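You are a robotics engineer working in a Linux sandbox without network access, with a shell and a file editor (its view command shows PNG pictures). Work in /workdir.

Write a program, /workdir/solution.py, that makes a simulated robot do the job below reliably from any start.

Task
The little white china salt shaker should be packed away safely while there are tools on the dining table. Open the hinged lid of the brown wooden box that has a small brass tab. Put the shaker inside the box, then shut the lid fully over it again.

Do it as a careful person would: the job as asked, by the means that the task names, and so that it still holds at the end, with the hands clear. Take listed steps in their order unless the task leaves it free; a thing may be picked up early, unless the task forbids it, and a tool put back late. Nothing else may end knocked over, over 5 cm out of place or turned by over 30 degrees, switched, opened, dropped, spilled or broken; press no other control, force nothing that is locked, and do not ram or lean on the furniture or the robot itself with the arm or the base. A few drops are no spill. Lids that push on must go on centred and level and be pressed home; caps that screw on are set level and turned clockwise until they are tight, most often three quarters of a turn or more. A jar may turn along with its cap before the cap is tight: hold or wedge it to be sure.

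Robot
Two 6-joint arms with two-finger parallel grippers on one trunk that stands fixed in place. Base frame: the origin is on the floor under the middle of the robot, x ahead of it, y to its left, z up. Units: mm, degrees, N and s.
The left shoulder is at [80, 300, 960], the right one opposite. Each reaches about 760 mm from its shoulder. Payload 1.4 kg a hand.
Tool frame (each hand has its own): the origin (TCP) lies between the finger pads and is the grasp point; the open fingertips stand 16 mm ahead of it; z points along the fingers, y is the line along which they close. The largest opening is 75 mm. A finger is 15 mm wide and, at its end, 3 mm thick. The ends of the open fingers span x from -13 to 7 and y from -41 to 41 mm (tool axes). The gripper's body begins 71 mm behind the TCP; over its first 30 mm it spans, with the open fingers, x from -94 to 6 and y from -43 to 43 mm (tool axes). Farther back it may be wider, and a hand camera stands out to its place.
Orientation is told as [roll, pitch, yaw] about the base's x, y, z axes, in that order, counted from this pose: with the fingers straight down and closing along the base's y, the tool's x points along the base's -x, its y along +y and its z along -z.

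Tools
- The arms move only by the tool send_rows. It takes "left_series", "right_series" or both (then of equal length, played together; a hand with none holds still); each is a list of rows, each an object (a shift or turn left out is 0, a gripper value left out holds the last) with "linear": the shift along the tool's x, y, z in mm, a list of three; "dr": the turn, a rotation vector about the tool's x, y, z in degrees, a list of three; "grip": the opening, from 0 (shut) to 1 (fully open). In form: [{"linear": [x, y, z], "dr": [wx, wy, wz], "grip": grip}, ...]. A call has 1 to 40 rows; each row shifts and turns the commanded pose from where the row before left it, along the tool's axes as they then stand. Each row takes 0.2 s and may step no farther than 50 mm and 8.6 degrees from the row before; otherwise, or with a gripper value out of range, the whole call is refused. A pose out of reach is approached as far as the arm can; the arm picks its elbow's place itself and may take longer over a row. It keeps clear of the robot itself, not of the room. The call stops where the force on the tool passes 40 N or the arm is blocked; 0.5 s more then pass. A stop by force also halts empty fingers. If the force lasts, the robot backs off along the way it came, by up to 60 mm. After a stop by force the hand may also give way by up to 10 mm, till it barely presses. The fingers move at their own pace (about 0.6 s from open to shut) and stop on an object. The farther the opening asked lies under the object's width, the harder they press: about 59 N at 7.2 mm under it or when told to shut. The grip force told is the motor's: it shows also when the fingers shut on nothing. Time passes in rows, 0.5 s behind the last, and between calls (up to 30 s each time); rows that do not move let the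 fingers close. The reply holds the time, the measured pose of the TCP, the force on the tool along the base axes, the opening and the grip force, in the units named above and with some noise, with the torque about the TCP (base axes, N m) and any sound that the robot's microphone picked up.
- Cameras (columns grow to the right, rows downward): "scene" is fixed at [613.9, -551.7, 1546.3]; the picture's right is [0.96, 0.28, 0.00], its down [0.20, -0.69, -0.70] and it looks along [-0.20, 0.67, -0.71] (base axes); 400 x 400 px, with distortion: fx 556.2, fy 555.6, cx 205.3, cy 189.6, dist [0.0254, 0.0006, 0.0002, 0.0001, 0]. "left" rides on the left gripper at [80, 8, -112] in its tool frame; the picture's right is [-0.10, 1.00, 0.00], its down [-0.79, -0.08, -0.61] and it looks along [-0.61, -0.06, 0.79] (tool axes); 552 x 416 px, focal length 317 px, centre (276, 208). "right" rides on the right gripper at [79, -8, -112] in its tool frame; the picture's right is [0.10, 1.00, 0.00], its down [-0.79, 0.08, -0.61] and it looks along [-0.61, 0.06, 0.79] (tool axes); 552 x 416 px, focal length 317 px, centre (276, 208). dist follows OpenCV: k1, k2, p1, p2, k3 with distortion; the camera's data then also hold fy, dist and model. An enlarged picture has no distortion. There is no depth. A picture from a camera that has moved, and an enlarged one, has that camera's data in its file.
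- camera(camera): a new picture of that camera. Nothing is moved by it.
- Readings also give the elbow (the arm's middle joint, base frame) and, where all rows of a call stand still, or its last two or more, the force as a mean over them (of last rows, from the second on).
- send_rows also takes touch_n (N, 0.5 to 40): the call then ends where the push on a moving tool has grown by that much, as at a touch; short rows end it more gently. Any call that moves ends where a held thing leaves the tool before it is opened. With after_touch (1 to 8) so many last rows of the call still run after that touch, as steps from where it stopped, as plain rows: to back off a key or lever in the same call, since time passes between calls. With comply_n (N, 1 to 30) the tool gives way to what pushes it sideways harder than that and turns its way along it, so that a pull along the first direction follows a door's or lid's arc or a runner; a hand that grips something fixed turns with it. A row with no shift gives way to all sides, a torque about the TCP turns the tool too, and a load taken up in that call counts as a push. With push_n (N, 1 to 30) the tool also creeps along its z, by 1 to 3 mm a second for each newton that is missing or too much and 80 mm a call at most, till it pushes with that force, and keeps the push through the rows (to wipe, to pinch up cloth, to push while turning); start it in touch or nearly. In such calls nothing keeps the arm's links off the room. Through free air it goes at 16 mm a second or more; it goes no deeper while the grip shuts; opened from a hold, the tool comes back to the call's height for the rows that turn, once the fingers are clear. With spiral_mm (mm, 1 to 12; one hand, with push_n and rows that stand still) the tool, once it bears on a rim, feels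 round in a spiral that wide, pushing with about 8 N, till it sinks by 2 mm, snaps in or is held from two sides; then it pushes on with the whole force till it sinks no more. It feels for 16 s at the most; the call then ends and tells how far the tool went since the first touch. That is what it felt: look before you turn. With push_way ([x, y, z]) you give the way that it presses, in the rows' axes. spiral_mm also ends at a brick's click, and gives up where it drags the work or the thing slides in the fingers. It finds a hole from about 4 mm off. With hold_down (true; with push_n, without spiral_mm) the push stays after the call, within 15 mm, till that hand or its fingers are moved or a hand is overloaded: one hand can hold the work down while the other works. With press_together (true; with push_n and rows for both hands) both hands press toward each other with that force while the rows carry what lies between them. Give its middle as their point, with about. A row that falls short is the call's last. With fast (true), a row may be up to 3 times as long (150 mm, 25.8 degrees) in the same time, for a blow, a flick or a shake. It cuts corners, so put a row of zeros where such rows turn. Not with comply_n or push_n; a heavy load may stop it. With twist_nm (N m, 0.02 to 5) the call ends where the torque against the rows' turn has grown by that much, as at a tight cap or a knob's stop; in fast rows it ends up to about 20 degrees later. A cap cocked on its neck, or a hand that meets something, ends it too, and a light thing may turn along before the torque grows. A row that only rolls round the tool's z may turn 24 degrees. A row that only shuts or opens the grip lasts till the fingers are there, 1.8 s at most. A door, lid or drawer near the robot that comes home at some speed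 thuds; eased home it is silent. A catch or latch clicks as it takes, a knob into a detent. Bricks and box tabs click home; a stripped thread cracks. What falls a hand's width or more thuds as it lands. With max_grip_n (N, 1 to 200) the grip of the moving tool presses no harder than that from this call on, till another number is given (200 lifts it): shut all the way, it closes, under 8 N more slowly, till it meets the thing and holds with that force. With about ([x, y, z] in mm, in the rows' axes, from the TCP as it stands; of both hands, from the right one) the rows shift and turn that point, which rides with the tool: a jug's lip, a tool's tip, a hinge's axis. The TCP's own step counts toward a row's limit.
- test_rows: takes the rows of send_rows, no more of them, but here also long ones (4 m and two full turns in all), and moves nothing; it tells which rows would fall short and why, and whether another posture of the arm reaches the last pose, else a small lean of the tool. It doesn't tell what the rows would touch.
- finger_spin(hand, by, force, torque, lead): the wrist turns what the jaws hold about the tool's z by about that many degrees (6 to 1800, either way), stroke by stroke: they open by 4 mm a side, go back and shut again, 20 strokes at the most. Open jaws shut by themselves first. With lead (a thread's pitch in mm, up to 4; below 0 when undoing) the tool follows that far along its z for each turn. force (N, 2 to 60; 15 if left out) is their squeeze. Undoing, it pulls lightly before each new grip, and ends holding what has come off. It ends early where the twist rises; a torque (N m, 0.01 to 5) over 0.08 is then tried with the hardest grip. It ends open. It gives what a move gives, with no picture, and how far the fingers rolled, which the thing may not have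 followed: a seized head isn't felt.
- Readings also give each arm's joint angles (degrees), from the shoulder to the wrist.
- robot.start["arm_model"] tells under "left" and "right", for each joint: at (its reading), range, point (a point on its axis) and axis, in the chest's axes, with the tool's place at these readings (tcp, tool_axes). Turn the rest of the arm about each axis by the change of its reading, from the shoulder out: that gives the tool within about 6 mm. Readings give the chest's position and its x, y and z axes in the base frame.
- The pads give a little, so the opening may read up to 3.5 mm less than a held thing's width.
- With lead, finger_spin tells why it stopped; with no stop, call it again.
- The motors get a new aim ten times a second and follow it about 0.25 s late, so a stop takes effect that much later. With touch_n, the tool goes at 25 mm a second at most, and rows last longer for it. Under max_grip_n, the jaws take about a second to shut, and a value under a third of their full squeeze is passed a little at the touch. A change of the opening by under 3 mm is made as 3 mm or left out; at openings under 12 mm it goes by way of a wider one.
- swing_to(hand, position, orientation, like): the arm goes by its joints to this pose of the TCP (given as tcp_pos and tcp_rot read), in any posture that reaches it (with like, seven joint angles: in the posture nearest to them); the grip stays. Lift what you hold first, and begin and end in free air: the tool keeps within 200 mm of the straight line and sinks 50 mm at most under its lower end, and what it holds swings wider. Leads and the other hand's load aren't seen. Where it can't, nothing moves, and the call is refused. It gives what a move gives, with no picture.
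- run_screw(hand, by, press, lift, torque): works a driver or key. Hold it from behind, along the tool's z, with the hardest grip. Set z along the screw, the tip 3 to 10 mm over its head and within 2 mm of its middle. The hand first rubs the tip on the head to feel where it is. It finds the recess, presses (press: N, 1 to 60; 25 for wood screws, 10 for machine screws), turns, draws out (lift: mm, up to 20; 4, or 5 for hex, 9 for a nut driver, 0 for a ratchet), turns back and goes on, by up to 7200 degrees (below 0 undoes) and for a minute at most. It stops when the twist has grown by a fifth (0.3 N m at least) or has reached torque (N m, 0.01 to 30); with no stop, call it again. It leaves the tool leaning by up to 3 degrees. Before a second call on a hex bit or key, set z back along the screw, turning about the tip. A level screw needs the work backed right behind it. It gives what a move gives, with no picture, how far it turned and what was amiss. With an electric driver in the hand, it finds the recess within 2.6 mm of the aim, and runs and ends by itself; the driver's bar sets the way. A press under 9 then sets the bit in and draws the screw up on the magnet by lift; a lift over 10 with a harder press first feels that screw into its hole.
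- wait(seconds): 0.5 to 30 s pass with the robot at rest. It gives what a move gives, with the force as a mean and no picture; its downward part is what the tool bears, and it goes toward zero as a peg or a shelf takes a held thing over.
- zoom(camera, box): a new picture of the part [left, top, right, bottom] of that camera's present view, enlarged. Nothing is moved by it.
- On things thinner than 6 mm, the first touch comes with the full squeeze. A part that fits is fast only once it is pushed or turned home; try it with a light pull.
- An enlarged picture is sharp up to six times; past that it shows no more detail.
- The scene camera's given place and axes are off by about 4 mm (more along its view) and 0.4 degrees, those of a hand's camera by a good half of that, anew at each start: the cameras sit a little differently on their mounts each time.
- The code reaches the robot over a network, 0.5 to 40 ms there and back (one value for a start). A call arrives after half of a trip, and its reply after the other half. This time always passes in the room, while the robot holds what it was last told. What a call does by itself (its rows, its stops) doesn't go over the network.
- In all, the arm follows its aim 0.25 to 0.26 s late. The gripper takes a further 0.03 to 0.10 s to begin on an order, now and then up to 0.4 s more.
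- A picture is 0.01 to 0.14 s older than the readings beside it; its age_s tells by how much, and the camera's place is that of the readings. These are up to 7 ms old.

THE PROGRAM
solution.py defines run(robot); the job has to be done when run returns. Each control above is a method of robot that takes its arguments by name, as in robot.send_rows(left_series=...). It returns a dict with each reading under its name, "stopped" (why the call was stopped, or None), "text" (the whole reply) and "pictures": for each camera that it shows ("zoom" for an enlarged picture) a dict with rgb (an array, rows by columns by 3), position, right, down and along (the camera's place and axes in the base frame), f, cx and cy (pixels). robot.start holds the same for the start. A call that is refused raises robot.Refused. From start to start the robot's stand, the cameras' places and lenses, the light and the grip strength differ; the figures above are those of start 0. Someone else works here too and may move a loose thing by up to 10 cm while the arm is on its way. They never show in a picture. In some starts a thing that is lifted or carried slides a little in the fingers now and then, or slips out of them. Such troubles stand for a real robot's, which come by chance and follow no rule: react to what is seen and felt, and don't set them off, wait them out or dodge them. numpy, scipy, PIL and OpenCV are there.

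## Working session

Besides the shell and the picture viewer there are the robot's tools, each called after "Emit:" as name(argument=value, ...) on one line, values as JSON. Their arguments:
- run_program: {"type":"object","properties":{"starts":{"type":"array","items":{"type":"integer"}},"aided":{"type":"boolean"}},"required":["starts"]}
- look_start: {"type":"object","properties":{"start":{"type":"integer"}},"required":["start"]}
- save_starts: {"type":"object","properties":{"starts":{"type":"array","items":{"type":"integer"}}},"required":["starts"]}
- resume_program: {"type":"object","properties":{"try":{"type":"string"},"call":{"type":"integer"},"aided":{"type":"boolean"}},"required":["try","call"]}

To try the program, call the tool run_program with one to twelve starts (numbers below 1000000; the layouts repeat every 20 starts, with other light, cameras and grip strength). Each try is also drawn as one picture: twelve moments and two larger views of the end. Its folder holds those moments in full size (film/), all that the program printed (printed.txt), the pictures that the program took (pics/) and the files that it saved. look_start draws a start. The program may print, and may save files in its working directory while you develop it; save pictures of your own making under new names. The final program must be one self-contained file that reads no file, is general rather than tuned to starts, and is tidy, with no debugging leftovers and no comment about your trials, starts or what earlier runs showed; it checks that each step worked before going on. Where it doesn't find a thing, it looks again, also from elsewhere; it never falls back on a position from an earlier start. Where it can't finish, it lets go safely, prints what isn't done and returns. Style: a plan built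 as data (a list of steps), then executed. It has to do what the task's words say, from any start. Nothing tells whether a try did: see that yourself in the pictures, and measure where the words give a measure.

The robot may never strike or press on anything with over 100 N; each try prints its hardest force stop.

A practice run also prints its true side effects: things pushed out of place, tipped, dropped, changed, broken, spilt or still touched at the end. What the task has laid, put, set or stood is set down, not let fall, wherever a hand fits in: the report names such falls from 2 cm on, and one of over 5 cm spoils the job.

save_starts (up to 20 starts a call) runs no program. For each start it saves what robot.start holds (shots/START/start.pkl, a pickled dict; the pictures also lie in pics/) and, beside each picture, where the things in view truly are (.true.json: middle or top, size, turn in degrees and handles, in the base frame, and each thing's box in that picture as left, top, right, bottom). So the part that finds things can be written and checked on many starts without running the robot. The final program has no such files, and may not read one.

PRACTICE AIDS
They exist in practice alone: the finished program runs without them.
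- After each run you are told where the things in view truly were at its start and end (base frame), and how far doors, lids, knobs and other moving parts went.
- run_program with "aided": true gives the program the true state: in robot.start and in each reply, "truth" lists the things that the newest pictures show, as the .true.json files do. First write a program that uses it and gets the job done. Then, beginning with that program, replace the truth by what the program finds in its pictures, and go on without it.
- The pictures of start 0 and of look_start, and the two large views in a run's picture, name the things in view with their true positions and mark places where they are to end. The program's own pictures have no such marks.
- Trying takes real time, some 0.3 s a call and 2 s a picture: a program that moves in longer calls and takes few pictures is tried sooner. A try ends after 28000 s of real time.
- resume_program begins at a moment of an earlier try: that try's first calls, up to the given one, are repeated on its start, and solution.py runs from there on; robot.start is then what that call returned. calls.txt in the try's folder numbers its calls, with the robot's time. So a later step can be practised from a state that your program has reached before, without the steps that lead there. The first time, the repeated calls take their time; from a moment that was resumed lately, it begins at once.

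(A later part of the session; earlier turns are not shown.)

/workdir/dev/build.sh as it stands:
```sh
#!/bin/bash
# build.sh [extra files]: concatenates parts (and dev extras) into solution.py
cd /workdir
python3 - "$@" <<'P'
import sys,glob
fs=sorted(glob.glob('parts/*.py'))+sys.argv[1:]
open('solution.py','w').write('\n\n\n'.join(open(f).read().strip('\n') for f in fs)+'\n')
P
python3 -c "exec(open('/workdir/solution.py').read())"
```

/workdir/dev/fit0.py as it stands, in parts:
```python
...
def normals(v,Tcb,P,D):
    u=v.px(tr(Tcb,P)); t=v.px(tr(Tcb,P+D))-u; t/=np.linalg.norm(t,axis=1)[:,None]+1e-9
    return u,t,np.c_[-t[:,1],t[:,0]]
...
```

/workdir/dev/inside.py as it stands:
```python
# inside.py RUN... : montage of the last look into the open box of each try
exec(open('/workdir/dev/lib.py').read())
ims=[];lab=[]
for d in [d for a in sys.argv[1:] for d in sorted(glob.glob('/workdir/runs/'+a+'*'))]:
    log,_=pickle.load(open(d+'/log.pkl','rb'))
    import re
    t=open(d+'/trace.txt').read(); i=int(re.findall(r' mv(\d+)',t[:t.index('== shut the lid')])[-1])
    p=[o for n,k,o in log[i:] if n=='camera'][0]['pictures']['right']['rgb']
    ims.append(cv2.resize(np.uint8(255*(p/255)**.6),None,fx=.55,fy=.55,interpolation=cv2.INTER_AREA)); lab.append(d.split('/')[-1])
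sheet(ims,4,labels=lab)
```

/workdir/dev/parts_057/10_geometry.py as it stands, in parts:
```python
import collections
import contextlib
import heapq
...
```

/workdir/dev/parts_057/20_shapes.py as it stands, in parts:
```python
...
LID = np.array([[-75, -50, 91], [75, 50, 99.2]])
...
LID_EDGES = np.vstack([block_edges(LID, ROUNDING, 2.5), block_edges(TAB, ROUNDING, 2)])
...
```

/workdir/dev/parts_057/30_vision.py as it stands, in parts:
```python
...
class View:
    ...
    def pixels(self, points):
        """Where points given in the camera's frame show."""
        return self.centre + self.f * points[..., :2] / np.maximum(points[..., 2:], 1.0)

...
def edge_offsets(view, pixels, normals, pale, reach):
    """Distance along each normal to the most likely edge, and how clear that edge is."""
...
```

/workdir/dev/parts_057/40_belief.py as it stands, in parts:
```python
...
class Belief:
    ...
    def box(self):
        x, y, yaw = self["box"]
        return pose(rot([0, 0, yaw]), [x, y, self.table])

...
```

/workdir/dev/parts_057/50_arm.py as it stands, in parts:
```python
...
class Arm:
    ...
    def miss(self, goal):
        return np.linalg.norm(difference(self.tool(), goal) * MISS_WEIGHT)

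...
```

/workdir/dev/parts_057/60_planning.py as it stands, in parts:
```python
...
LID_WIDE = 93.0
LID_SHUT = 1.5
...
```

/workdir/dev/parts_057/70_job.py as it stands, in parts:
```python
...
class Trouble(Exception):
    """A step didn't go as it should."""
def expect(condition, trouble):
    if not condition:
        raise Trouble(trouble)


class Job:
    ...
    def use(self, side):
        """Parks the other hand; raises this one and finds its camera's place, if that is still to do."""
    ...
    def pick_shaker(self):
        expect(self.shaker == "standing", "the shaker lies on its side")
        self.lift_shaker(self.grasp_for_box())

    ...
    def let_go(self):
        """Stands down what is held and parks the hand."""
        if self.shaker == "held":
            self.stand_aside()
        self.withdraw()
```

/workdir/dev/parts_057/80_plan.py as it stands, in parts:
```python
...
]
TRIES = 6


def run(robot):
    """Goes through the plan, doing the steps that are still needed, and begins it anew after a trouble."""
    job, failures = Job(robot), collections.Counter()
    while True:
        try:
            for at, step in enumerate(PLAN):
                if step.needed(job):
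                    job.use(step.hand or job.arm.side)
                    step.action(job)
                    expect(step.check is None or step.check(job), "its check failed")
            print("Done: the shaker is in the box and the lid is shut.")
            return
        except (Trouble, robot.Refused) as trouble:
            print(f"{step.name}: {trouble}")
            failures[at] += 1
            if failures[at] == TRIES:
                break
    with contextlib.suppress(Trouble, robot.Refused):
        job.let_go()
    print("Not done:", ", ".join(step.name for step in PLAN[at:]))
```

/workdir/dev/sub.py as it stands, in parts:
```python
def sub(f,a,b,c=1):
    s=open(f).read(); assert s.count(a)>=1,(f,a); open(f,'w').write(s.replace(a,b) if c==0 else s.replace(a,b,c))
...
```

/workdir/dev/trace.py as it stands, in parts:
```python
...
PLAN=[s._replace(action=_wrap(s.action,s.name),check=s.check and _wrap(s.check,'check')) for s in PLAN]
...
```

```bash
cd /workdir; cat parts/30_vision.py parts/40_belief.py parts/45_search.py
```

```text
# ---------------------------------------------------------------- pictures

def sample(image, pixels):
    """Bilinear look-up at an array of (column, row) places."""
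    flat = np.float32(pixels).reshape(-1, 2)
    padded = np.vstack([flat, np.zeros((1024 - len(flat) % 1024, 2), np.float32)]).reshape(-1, 1024, 2)
    values = cv2.remap(image, padded, None, cv2.INTER_LINEAR, borderMode=cv2.BORDER_REPLICATE)
    return values.reshape((-1,) + image.shape[2:])[:len(flat)].reshape(pixels.shape[:-1] + image.shape[2:])


def ramp(values, zero, one):
    return np.clip((values - zero) / (one - zero), 0, 1)


def told_camera(picture):
    axes = np.c_[picture["right"], picture["down"], picture["along"]]
    return pose(Rotation.from_matrix(axes).as_matrix(), picture["position"])


class View:
    """An undistorted picture and its colour classes; camera gives the camera's true frame for a belief."""

    def __init__(self, picture, camera=None):
        self.f = picture["f"]
        self.centre = np.array([picture["cx"], picture["cy"]]) - 0.5
        self.rgb = picture["rgb"]
        if picture.get("dist") is not None:
            ideal = np.array([[self.f, 0, self.centre[0]], [0, self.f, self.centre[1]], [0, 0, 1]])
            lens = ideal.copy()
            lens[1, 1] = picture.get("fy", self.f)
            self.rgb = cv2.undistort(self.rgb, lens, np.array(picture["dist"], float), None, ideal)
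        self.camera = camera or (lambda belief: told_camera(picture) @ nudge(belief["scene"]))
        self.log = cv2.GaussianBlur(np.log(np.float32(self.rgb) + 20), (0, 0), 0.8)
        red, green, blue = cv2.split(self.log)
        self.cloth = ramp(green - red, 0.25, 0.5) * ramp(green, 3.7, 4.0)
        self.wood = ramp(red - green, -0.15, 0.05) * ramp(red - green, 0.75, 0.6) * ramp(green - blue, 0.05, 0.15)
        self.pale = (ramp(np.abs(red - green + 0.03), 0.4, 0.25) * ramp(np.abs(green - blue - 0.05), 0.35, 0.22)
                     * ramp(green, 4.4, 4.7))
        self.free = np.zeros(red.shape, np.float32)
        self.free[3:-3, 3:-3] = 1
        self.ridges = None

    def pixels(self, points):
        """Where points given in the camera's frame show."""
        return self.centre + self.f * points[..., :2] / np.maximum(points[..., 2:], 1.0)

    def hide(self, points, margin=4):
        """Rules out what the convex hull of these points (camera frame) covers."""
        hull = cv2.convexHull(np.int32(np.round(self.pixels(points))))
        cv2.fillConvexPoly(self.free, hull, 0)
        cv2.polylines(self.free, [hull], True, 0, 2 * margin)

    def edge_near(self, pixels, normals):
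        """How much of an edge across these normals lies within a few pixels, from 0 to 1."""
        if self.ridges is None:
            smooth = cv2.GaussianBlur(self.log, (0, 0), 1.0)
            across, down = cv2.Sobel(smooth, -1, 1, 0) / 8, cv2.Sobel(smooth, -1, 0, 1) / 8
            slopes = [np.linalg.norm(across * np.float32(np.cos(a)) + down * np.float32(np.sin(a)), axis=2)
                      for a in np.arange(8) * np.pi / 8]
            sharp = [ramp(slopes[k] - 1.5 * slopes[(k + 4) % 8], 0.01, 0.06) for k in range(8)]
            self.ridges = np.array([cv2.GaussianBlur(cv2.dilate(s, np.ones((3, 3))), (0, 0), 2) for s in sharp])
        way = np.int32(np.round(np.arctan2(normals[..., 1], normals[..., 0]) * 8 / np.pi)) % 8
        column = np.clip(np.int32(pixels[..., 0] + 0.5), 0, self.free.shape[1] - 1)
        row = np.clip(np.int32(pixels[..., 1] + 0.5), 0, self.free.shape[0] - 1)
        return self.ridges[way, row, column]


class Outline:
    """Points on the edges that a model should show, in the camera's frame.

    along is the piece of edge that each point stands for; pale marks the edges of white parts.
    """

    def __init__(self, points, along, outward, weight, pale=False):
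        self.points, self.along, self.outward = points, along, outward
        self.weight = weight * np.ones(len(points))
        self.pale = pale * np.ones(len(points))

    def drawn(self, view):
        """Pixels, outward normals and weights; a point weighs by the length of edge in sight that it stands for."""
        pixels = view.pixels(self.points)
        tangent = view.pixels(self.points + self.along) - pixels
        normals = unit(tangent[:, ::-1] * [1, -1])
        outward = view.pixels(self.points + self.outward) - pixels
        normals *= np.where((normals * outward).sum(1) < 0, -1, 1)[:, None]
        seen = (sample(view.free, pixels) > 0.99) & (self.points[:, 2] > 25)
        return pixels, normals, self.weight * seen * np.minimum(np.linalg.norm(tangent, axis=1) / 4, 3)

    def grain(self, view):
        """The pixels by which an edge may miss its point though the model fits."""
        return np.clip(0.4 * view.f / np.maximum(self.points[:, 2], 25), 1, 2.5)


def edge_offsets(view, pixels, normals, pale, reach):
    """Distance along each normal to the most likely edge, and how clear that edge is."""
    steps = np.arange(-reach.max() - 1.5, reach.max() + 1.6, 0.5)
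    sideways = np.array([-3, -1.5, 0, 1.5, 3])[:, None] * (normals[:, ::-1] * [1, -1])[:, None, None]
    line = pixels[:, None] + steps[:, None] * normals[:, None]
    colours = sample(view.log, line[:, :, None] + sideways).mean(2)
    change = colours[:, :-4] - colours[:, 4:]
    steps, line = steps[2:-2], line[:, 2:-2]
    strength = np.linalg.norm(change, axis=2)
    allowed = (change.sum(2) * pale[:, None] >= 0) * (1 - sample(view.cloth, line - 2.5 * normals[:, None]))
    allowed *= np.abs(steps) <= reach[:, None]
    before, here, after = strength[:, :-2], strength[:, 1:-1], strength[:, 2:]
    clear = (here >= before) * (here > after) * ramp(here, 0.05, 0.3) * allowed[:, 1:-1]
    best = (clear * np.exp(-(steps[1:-1] / reach[:, None]) ** 2)).argmax(1)
    at = np.arange(len(best)), best
    fine = 0.25 * (before[at] - after[at]) / np.minimum(before[at] - 2 * here[at] + after[at], -1e-6)
    return steps[1:-1][best] + np.clip(fine, -0.5, 0.5), clear[at]


def pixel_slopes(view, outline_at, state):
    """How the outline's pixels move with each number of the state."""
    here, *nudged = [view.pixels(outline_at(state + step).points) for step in 0.01 * np.eye(len(state) + 1, len(state), -1)]
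    return (np.stack(nudged, -1) - here[..., None]) / 0.01


def rough_fits(view, outline_at, mean, cover, count=3, draws=1000):
    """A few distinct states, drawn from the belief, whose outlines lie near edges of the right colours."""
    outline, spread, random = outline_at(mean), np.linalg.cholesky(cover), np.random.default_rng(0)
    pixels, normals, weight = outline.drawn(view)
    picks = np.searchsorted(np.cumsum(weight), (np.arange(120) + 0.5) / 120 * weight.sum())
    motion, normals = pixel_slopes(view, outline_at, mean)[picks] @ spread, normals[picks]
    wooden, gap = (outline.weight[picks] > 0.5) & (outline.pale[picks] == 0), 4 * normals
    guesses = random.standard_normal((draws, len(mean))) * np.linspace(0, 2, draws)[:, None] ** 0.5
    for jitter in (0.45, 0.25, 0.12, 0):
        moved = pixels[picks] + np.tensordot(guesses, motion, (1, 2))
        spilt = sample(view.cloth, moved - gap)
        border = sample(view.cloth, moved + gap) + sample(view.wood, moved - gap) - sample(view.wood, moved + gap)
        merit = view.edge_near(moved, normals) * (1 - spilt) - 0.5 * spilt + 0.3 * wooden * border
        score = (merit * sample(view.free, moved)).mean(1) - 0.002 * (guesses ** 2).sum(1)
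        if jitter:
            kept = guesses[np.argsort(-score)[:draws // 20]]
            tries = np.repeat(kept, 19, 0)
            guesses = np.vstack([kept, tries + jitter * random.standard_normal(tries.shape)])
    for _ in range(count):
        best = score.argmax()
        score[np.abs(((moved - moved[best]) * normals).sum(2)).mean(1) < 2] = -np.inf
        yield mean + spread @ guesses[best]


def fit_outline(view, outline_at, mean, cover):
    """Updates a Gaussian belief so that the model's outline lies on the picture's edges.

    Returns the new mean and covariance and a score: the share of the outline that was found, less if that is
    far from where it was expected, NaN if none is in sight.
    """
    expected = outline_at(mean).drawn(view)[2].sum()
    if expected < 12:
        return mean, cover, np.nan
    stiffness, results = np.linalg.inv(cover), [(-1, mean, cover, 0.0)]
    for state in rough_fits(view, outline_at, mean, cover):
        for turn, reach in enumerate((10, 8, 6, 4, 3, 2.5, 2.5)):
            outline = outline_at(state)
            pixels, normals, weight = outline.drawn(view)
            if turn % 3 == 0:
                motion = pixel_slopes(view, outline_at, state)
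            use = np.flatnonzero(weight)
            if not len(use):
                break
            weight, grain = weight[use], outline.grain(view)[use]
            offset, clear = edge_offsets(view, pixels[use], normals[use], outline.pale[use], np.maximum(reach, 2.5 * grain))
            jacobian = np.einsum("ni,nik->nk", normals[use], motion[use])
            step = np.zeros(len(state))
            for _ in range(5):
                left = offset - jacobian @ step
                trust = weight * clear / (1 + (left / np.maximum(1.2 * grain, reach / 3)) ** 2) ** 2
                trust /= (EDGE_NOISE * grain) ** 2
                information = stiffness + jacobian.T @ (trust[:, None] * jacobian)
                step = np.linalg.solve(information, jacobian.T @ (trust * offset) + stiffness @ (mean - state))
            state = state + step
        else:
            found = weight @ (ramp(clear, 0, 0.4) * ramp(np.abs(left) / grain, 2, 0.7))
            share = found / max(weight.sum(), 0.6 * expected)
            surprise = (state - mean) @ stiffness @ (state - mean)
            score = share - 0.01 * max(surprise - 15, 0)
            results.append((share - 0.002 * surprise, state, np.linalg.inv(information), score))
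    return max(results, key=lambda result: result[0])[1:]
# ---------------------------------------------------------------- belief

JOINT_ERROR = np.array([1.2, 2.5, 2.5, 3.0, 2.0, 1.5])
TOOL_ERROR = np.array([2.5, 2.5, 2.5, 0.5, 0.5, 0.5])
SCENE_ERROR = np.array([5, 5, 7, 0.5, 0.5, 0.5])
PICTURE_ERROR = np.array([0.4, 0.4, 0.4, 0.1, 0.1, 0.1, 0.1])


class Belief:
    """One Gaussian over the errors of the arms and cameras and the places of the things."""

    SPREADS = {"left joints": JOINT_ERROR, "left tool": TOOL_ERROR, "right joints": JOINT_ERROR,
               "right tool": TOOL_ERROR, "scene": SCENE_ERROR,
               "table": [30], "box": [1, 1, 1], "lid": [1], "shaker": [1] * 6, "home": [0, 0, 0]}

    def __init__(self):
        ends = np.cumsum([len(spread) for spread in self.SPREADS.values()])
        self.at = {name: np.arange(end - len(self.SPREADS[name]), end) for name, end in zip(self.SPREADS, ends)}
        self.mean = np.zeros(ends[-1])
        self.mean[self.at["table"]] = TABLE_HEIGHT
        self.cover = np.diag(np.concatenate(list(self.SPREADS.values())) ** 2)
        self.posture = np.eye(3)

    def __getitem__(self, name):
        return self.mean[self.at[name]]

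    def __setitem__(self, name, values):
        self.mean[self.at[name]] = values

    def copy(self):
        other = Belief()
        other.adopt(self)
        return other

    def adopt(self, other):
        self.mean, self.cover, self.posture = other.mean.copy(), other.cover.copy(), other.posture

    def fade(self, name, kept, spread):
        """Keeps this share of what is known of a part and adds fresh doubt."""
        at = self.at[name]
        self.cover[at] *= kept
        self.cover[:, at] *= kept
        self.cover[at, at] += np.square(spread)

    def reset(self, name, values, spread):
        self[name] = values
        self.fade(name, 0, spread)

    def loosen(self, name, spread):
        self.fade(name, 1, spread)

    def note_home(self):
        """Remembers where the box first stood; that place goes on being refined along with the cameras."""
        if not self["home"].any():
            mix = np.eye(len(self.mean))
            mix[self.at["home"]] = mix[self.at["box"]]
            self.mean, self.cover = mix @ self.mean, mix @ self.cover @ mix.T

    @property
    def table(self):
        return self["table"][0]

    @property
    def lid(self):
        return self["lid"][0]

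    def box(self):
        x, y, yaw = self["box"]
        return pose(rot([0, 0, yaw]), [x, y, self.table])

    def shaker(self):
        values = self["shaker"]
        return pose(rot(values[3:]) @ self.posture, values[:3] + self.table * UP)

    def put_shaker(self, frame, spread):
        self.posture = frame[:3, :3]
        self.reset("shaker", [*(frame[:3, 3] - self.table * UP), 0, 0, 0], spread)

    def slopes(self, function):
        """How a function of the belief changes with each of its numbers."""
        here, other, columns = function(self), self.copy(), []
        for step in 0.01 * np.eye(len(self.mean)):
            other.mean = self.mean + step
            columns.append((function(other) - here) / 0.01)
        return np.array(columns).T

    def pin(self, name, camera):
        """Ties a thing's place on the table to its line of sight, however the camera and the table's height err."""
        sight = apply(inv(camera(self)), [*self[name][:2], self.table])

        def crossing(belief):
            frame = camera(belief)
            ray = frame[:3, :3] @ sight
            return (frame[:3, 3] + ray * (belief.table - frame[2, 3]) / ray[2])[:2]

        mix = np.eye(len(self.mean))
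        mix[self.at[name][:2]] += self.slopes(crossing)
        self.cover = mix @ self.cover @ mix.T

    def observe(self, view, thing, outline):
        """Returns the belief after fitting a thing's outline in a view, and the share of it that was found.

        thing gives its frame for a belief; outline takes that frame in the camera's frame and the lid's angle.
        """
        seen = inv(view.camera(self)) @ thing(self)

        def measure(belief):
            offset = inv(seen) @ inv(view.camera(belief)) @ thing(belief)
            return np.r_[difference(np.eye(4), offset), belief.lid]

        prior, slopes, after = measure(self), self.slopes(measure), self.copy()
        doubt = slopes @ self.cover @ slopes.T + np.diag(PICTURE_ERROR ** 2)
        found, left, share = fit_outline(view, lambda s: outline(seen @ nudge(s), s[6]), prior, doubt)
        gain = self.cover @ slopes.T @ np.linalg.inv(doubt)
        after.mean = self.mean + gain @ (found - prior)
        for _ in range(2):
            bend = measure(after) - prior - slopes @ (after.mean - self.mean)
            after.mean = self.mean + gain @ (found - prior - bend)
        after.cover = self.cover - gain @ (doubt - left) @ gain.T
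        after.cover = (after.cover + after.cover.T) / 2
        return after, share

    def fit_box(self, view):
        return self.observe(view, Belief.box, box_outline)

    def box_in_sight(self, view):
        """How much of the box's outline a view should show."""
        return box_outline(inv(view.camera(self)) @ self.box(), self.lid).drawn(view)[2].sum()

    def shaker_in_sight(self, view):
        to_camera = inv(view.camera(self))
        return shaker_outline(to_camera @ self.shaker(), to_camera @ self.box(), self.lid).drawn(view)[2].sum()

    def fit_shaker(self, view):
        box = inv(self.shaker()) @ self.box()
        return self.observe(view, Belief.shaker, lambda shaker, angle: shaker_outline(shaker, shaker @ box, angle))
# ---------------------------------------------------------------- searching

SEARCH_AREA = grid(np.arange(250, 1000, 4), np.arange(-550, 550, 4))
BOX_STRAY = 135.0
SHAKER_STRAY = 300.0


def shown_mean(view, camera, image, points, in_sight=True):
    """Mean of an image over the last axis of points (base frame), and the share of them that is in sight."""
    local = apply(inv(camera), points)
    pixels = view.pixels(local)
    seen = sample(view.free, pixels) * (local[..., 2] > 30) * in_sight
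    return (sample(image, pixels) * seen).sum(-1) / (seen.sum(-1) + 1e-6), seen.mean(-1)


def best_apart(places, scores, count, apart):
    """Indices of the best scores above 0 whose places lie apart."""
    scores, picks = scores.copy(), []
    while len(picks) < count and len(scores) and scores.max() > 0:
        picks.append(scores.argmax())
        scores[np.linalg.norm(places - places[picks[-1]], axis=1) < apart] = 0
    return picks


def box_candidates(view, belief, near):
    """Likely (x, y, yaw) of the box, near its last place if asked: brown all through, with tablecloth round its foot."""
    camera, places, yaws = view.camera(belief), SEARCH_AREA[(SEARCH_AREA % 12 < 4).all(1)], np.arange(-90, 90, 10)
    if near:
        places = places[np.linalg.norm(places - belief["box"][:2], axis=1) < BOX_STRAY]
        yaws = belief["box"][2] + np.arange(-40, 41, 8)
    places = np.c_[places, np.full(len(places), belief.table)]
    brown, seen = shown_mean(view, camera, view.wood, places[:, None] + grid([-25, 25], [-25, 25], [30, 70]))
    places = places[(brown > 0.6 - 0.3 * near) & (seen > 0.4)]
    if not len(places):
        return []
    inside = grid([-68, -25, 25, 68], [-43, 0, 43], [8, 50, 88])
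    ring = np.vstack([grid([-88, 88], [-40, -13, 13, 40], [0]), grid([-65, -33, 0, 33, 65], [-63, 63], [0])])
    sides = np.round(ring / [88, 63, 1] * 0.51)
    rows = []
    for yaw in yaws:
        turn = rot([0, 0, yaw]).T
        brown, seen = shown_mean(view, camera, view.wood, places[:, None] + inside @ turn)
        green = shown_mean(view, camera, view.cloth, places[:, None] + inside @ turn)[0]
        points = places[:, None] + ring @ turn
        facing = ((camera[:3, 3] - points) * (sides @ turn)).sum(2) > 0
        cloth, shown = shown_mean(view, camera, view.cloth, points[:, :, None])
        around = (cloth * shown * facing).sum(1) / ((shown * facing).sum(1) + 1)
        rows.append(np.c_[places[:, :2], np.full(len(places), yaw), brown - 2 * green + around + 0.3 * seen])
    rows = np.vstack(rows)
    return rows[best_apart(rows[:, :3] * [1, 1, 1.5], rows[:, 3] - (0.3 if near else 1.2), 3, 45), :3]


def resting_places(belief, near, lying):
    """Middles of the shaker's body, standing or lying on the table, near a place if one is given."""
    places = np.c_[SEARCH_AREA, np.full(len(SEARCH_AREA), belief.table)]
    if near is not None:
        places = places[np.linalg.norm((places - near)[:, :2], axis=1) < SHAKER_STRAY]
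    beside_box = (np.abs(apply(inv(belief.box()), places)[:, :2]) > BODY[1, :2] + 14).any(1)
    return places[beside_box] + UP * (SHAKER_RADIUS if lying else SHAKER_MIDDLE)


def shaker_candidates(view, belief, near, lying):
    """Likely frames of the shaker: a pale band of its size that is not pale all round."""
    camera, to_box = view.camera(belief), inv(belief.box())

    def mean_of(image, points):
        hidden = behind_box(apply(to_box, camera[:3, 3]), apply(to_box, points).reshape(-1, 3), belief.lid)
        return shown_mean(view, camera, image, points, ~hidden.reshape(points.shape[:-1]))

    middles = resting_places(belief, near, lying)
    spread = grid([0], [0], [0, 15] if lying else [-12, 3, 18])
    middles = middles[shown_mean(view, camera, view.pale, middles[:, None] + spread)[0] > 0.3]
    if not len(middles):
        return []
    postures = [rot([0, 0, turn]) @ rot([0, 90, 0]) for turn in range(0, 360, 20)] if lying else [np.eye(3)]
    sight, scores = unit(camera[:3, 3] - middles), []
    for axis in np.array(postures)[:, :, 2]:
        across = unit(np.cross(axis, sight)) * np.where(sight @ axis < 0, -1, 1)[:, None]
        axes = np.stack([np.cross(across, axis), across, 0 * across + axis], 1)

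        def pale_at(*spans):
            return mean_of(view.pale, middles[:, None] + (grid(*spans) - SHAKER_MIDDLE * UP) @ axes)

        body, seen = pale_at([0], [-13, 0, 13], [6, 16, 26, 36, 46])
        beside = sum(pale_at([0], [side], [5, 18, 32, 45])[0] for side in (-25, 25))
        below = pale_at([22], [-10, 0, 10], [-6])[0]
        above = pale_at([0], [-20, 20], [66, 74])[0] + pale_at([-10], [-10, 10], [84, 94])[0]
        scores.append(body - 0.5 * beside - 0.3 * (below + above) + 0.3 * seen - 0.4)
    scores = np.array(scores)
    return [pose(postures[scores[:, k].argmax()], middles[k]) @ pose(place=-SHAKER_MIDDLE * UP)
            for k in best_apart(middles, scores.max(0), 3, 25)]


class Cloth:
    """Where bare tablecloth has been seen: 1 there, 0 where only something else was seen, in between where nothing was."""

    UNSEEN = 0.45

    def __init__(self):
        self.bare = np.full(len(SEARCH_AREA), self.UNSEEN)

    def note(self, view, belief):
        points = np.c_[SEARCH_AREA, np.full(len(SEARCH_AREA), belief.table)]
        cloth, seen = shown_mean(view, view.camera(belief), view.cloth, points[:, None])
        self.bare = np.where(seen > 0.5, (cloth > 0.5) | (self.bare == 1), self.bare)

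    def is_bare_along(self, places):
        """Whether the shaker's foot finds nothing in its way from the first of these places through the others."""
        track = np.vstack([np.linspace(a, b, 25) for a, b in itertools.pairwise(np.array(places)[:, :2])])
        track = track[np.linalg.norm(track - track[0], axis=1) > 2 * SHAKER_RADIUS]
        return all(self.bare[np.linalg.norm(SEARCH_AREA - place, axis=1) < 17].mean() > 0.52 for place in track)


def white_in_box(view, belief):
    """Whether a white patch shows through the mouth of the open box, which is brown inside."""
    camera, box = view.camera(belief), belief.box()
    mouth = grid(np.arange(-64, 65, 2), np.arange(-40, 41, 2), [HOLLOW[1, 2]])
    red, green, _ = cv2.split(view.log)
    white = ramp(green, 4.95, 5.2) * ramp(np.abs(red - green), 0.2, 0.1)
    in_sight = ~behind_box(apply(inv(box), camera[:3, 3]), mouth, belief.lid)
    share, seen = shown_mean(view, camera, white, apply(box, mouth), in_sight)
    return share * seen > 0.01
```

```bash
cd /workdir; awk 'length>120{print FILENAME":"FNR": "length": "$0}' parts/*.py; dev/build.sh; python3 - <<'E'
import ast,re,collections
src=open('solution.py').read(); t=ast.parse(src)
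names=set()
for n in ast.walk(t):
    if isinstance(n,(ast.FunctionDef,ast.ClassDef)): names.add(n.name)
    if isinstance(n,ast.Name) and isinstance(n.ctx,ast.Store): names.add(n.id)
    if isinstance(n,ast.arg): names.add(n.arg)
    if isinstance(n,ast.Attribute) and isinstance(n.ctx,ast.Store): names.add(n.attr)
print([n for n in names if len(re.findall(r'\b'+n+r'\b',src))<2])
for f in ast.walk(t):
    if isinstance(f,ast.FunctionDef):
        st={n.id for n in ast.walk(f) if isinstance(n,ast.Name) and isinstance(n.ctx,ast.Store)}|{a.arg for a in f.args.args}
        ld={n.id for n in ast.walk(f) if isinstance(n,ast.Name) and isinstance(n.ctx,ast.Load)}
        if st-ld-{'_'}: print(f.name,st-ld-{'_'})
E
python3 -m pyflakes solution.py 2>&1 | head
```

```text
parts/20_shapes.py:83: 121:     seam = (LID_EDGES[:, 0, 2] < LID[:, 2].mean()) & (LID_EDGES[:, 0, 1] > LID[0, 1]) & (LID_EDGES[:, 1:3, 2].sum(1) < 0)
parts/30_vision.py:115: 124:     here, *nudged = [view.pixels(outline_at(state + step).points) for step in 0.01 * np.eye(len(state) + 1, len(state), -1)]
parts/30_vision.py:163: 124:             offset, clear = edge_offsets(view, pixels[use], normals[use], outline.pale[use], np.maximum(reach, 2.5 * grain))
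parts/45_search.py:26: 121:     """Likely (x, y, yaw) of the box, near its last place if asked: brown all through, with tablecloth round its foot."""
parts/45_search.py:95: 123:     """Where bare tablecloth has been seen: 1 there, 0 where only something else was seen, in between where nothing was."""
parts/60_planning.py:138: 125:     """The merit (0 if there is none) of the best heading for fingers of this tilt on a standing shaker, and that heading."""
parts/70_job.py:330: 121:         """Slides the box back to where it first stood, by its tab or, if the lid stands up, by the lid's near corner."""
['__getitem__', 'run', '__setitem__']
python3.13: No module named pyflakes
```

```bash
cd /workdir; python3 - <<'E'
exec(open('dev/sub.py').read())
G='parts/10_geometry.py'; H='parts/20_shapes.py'; V='parts/30_vision.py'
sub(G,'import collections\n','''"""Packs the salt shaker into the hinged wooden box.

Outlines of the box and the shaker are fitted to the pictures; one Gaussian belief holds their places together with
the errors of the arms and cameras. The steps of the job are listed in PLAN, at the end. Units: mm, degrees, N.
"""

import collections
''')
sub(H,'''    seam = (LID_EDGES[:, 0, 2] < LID[:, 2].mean()) & (LID_EDGES[:, 0, 1] > LID[0, 1]) & (LID_EDGES[:, 1:3, 2].sum(1) < 0)
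''','''    underside = (LID_EDGES[:, 0, 2] < LID[:, 2].mean()) & (LID_EDGES[:, 1:3, 2].sum(1) < 0)
    seam = underside & (LID_EDGES[:, 0, 1] > LID[0, 1])
''')
sub(V,'''    here, *nudged = [view.pixels(outline_at(state + step).points) for step in 0.01 * np.eye(len(state) + 1, len(state), -1)]
    return (np.stack(nudged, -1) - here[..., None]) / 0.01
''','''    here = view.pixels(outline_at(state).points)
    nudged = [view.pixels(outline_at(state + step).points) for step in 0.01 * np.eye(len(state))]
    return (np.stack(nudged, -1) - here[..., None]) / 0.01
''')
sub(V,'''            offset, clear = edge_offsets(view, pixels[use], normals[use], outline.pale[use], np.maximum(reach, 2.5 * grain))
''','''            reaches = np.maximum(reach, 2.5 * grain)
            offset, clear = edge_offsets(view, pixels[use], normals[use], outline.pale[use], reaches)
''')
sub(S,'brown all through, with tablecloth round its foot.','brown all over, with cloth round its foot.')
sub(S,'"""Where bare tablecloth has been seen: 1 there, 0 where only something else was seen, in between where nothing was."""','"""A map of the table: 1 where bare cloth has been seen, 0 where only something else has."""')
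sub(L,'"""The merit (0 if there is none) of the best heading for fingers of this tilt on a standing shaker, and that heading."""','"""The best (merit, heading) for fingers of this tilt on a standing shaker; (0, None) if no heading will do."""')
sub(J,'''"""Slides the box back to where it first stood, by its tab or, if the lid stands up, by the lid's near corner."""''','''"""Slides the box back to where it first stood, by its tab or, if the lid stands up, by the lid's corner."""''')
sub(J,'''        expect(self.shaker == "standing", "the shaker lies on its side")
''','''        if self.shaker == "lying":
            self.shaker = "lost"
            raise Trouble("the shaker lies on its side")
''')
s=open(P).read(); i=s.index('TRIES = 6')
open(P,'w').write(s[:i]+'''TRIES = 6

TASK = {
    "open the lid": lambda job: job.shaker == "inside" or job.belief.lid > LID_WIDE,
    "put the shaker in the box": lambda job: job.shaker == "inside",
    "shut the lid over the shaker": lambda job: job.shaker == "inside" and job.belief.lid < LID_SHUT,
    "take the hand clear": lambda job: job.arm.miss(job.arm.parking) < 40,
}


def run(robot):
    """Goes through the plan, doing the steps that are still needed, and begins it anew after a trouble."""
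    job, failures = Job(robot), collections.Counter()
    while max(failures.values(), default=0) < TRIES:
        try:
            for step in PLAN:
                if step.needed(job):
                    job.use(step.hand or job.arm.side)
                    step.action(job)
                    expect(step.check is None or step.check(job), "its check failed")
            break
        except (Trouble, robot.Refused) as trouble:
            print(f"{step.name}: {trouble}")
            failures[step.name] += 1
    else:
        with contextlib.suppress(Trouble, robot.Refused):
            job.let_go()
    undone = [part for part, is_done in TASK.items() if not is_done(job)]
    print("Not done: " + ", ".join(undone) if undone else "Done: the shaker is in the box and the lid is shut.")
''')
E
awk 'length>120{print FILENAME":"FNR}' parts/*.py; dev/build.sh dev/spy.py dev/trace.py
```

```text
(no output)
```

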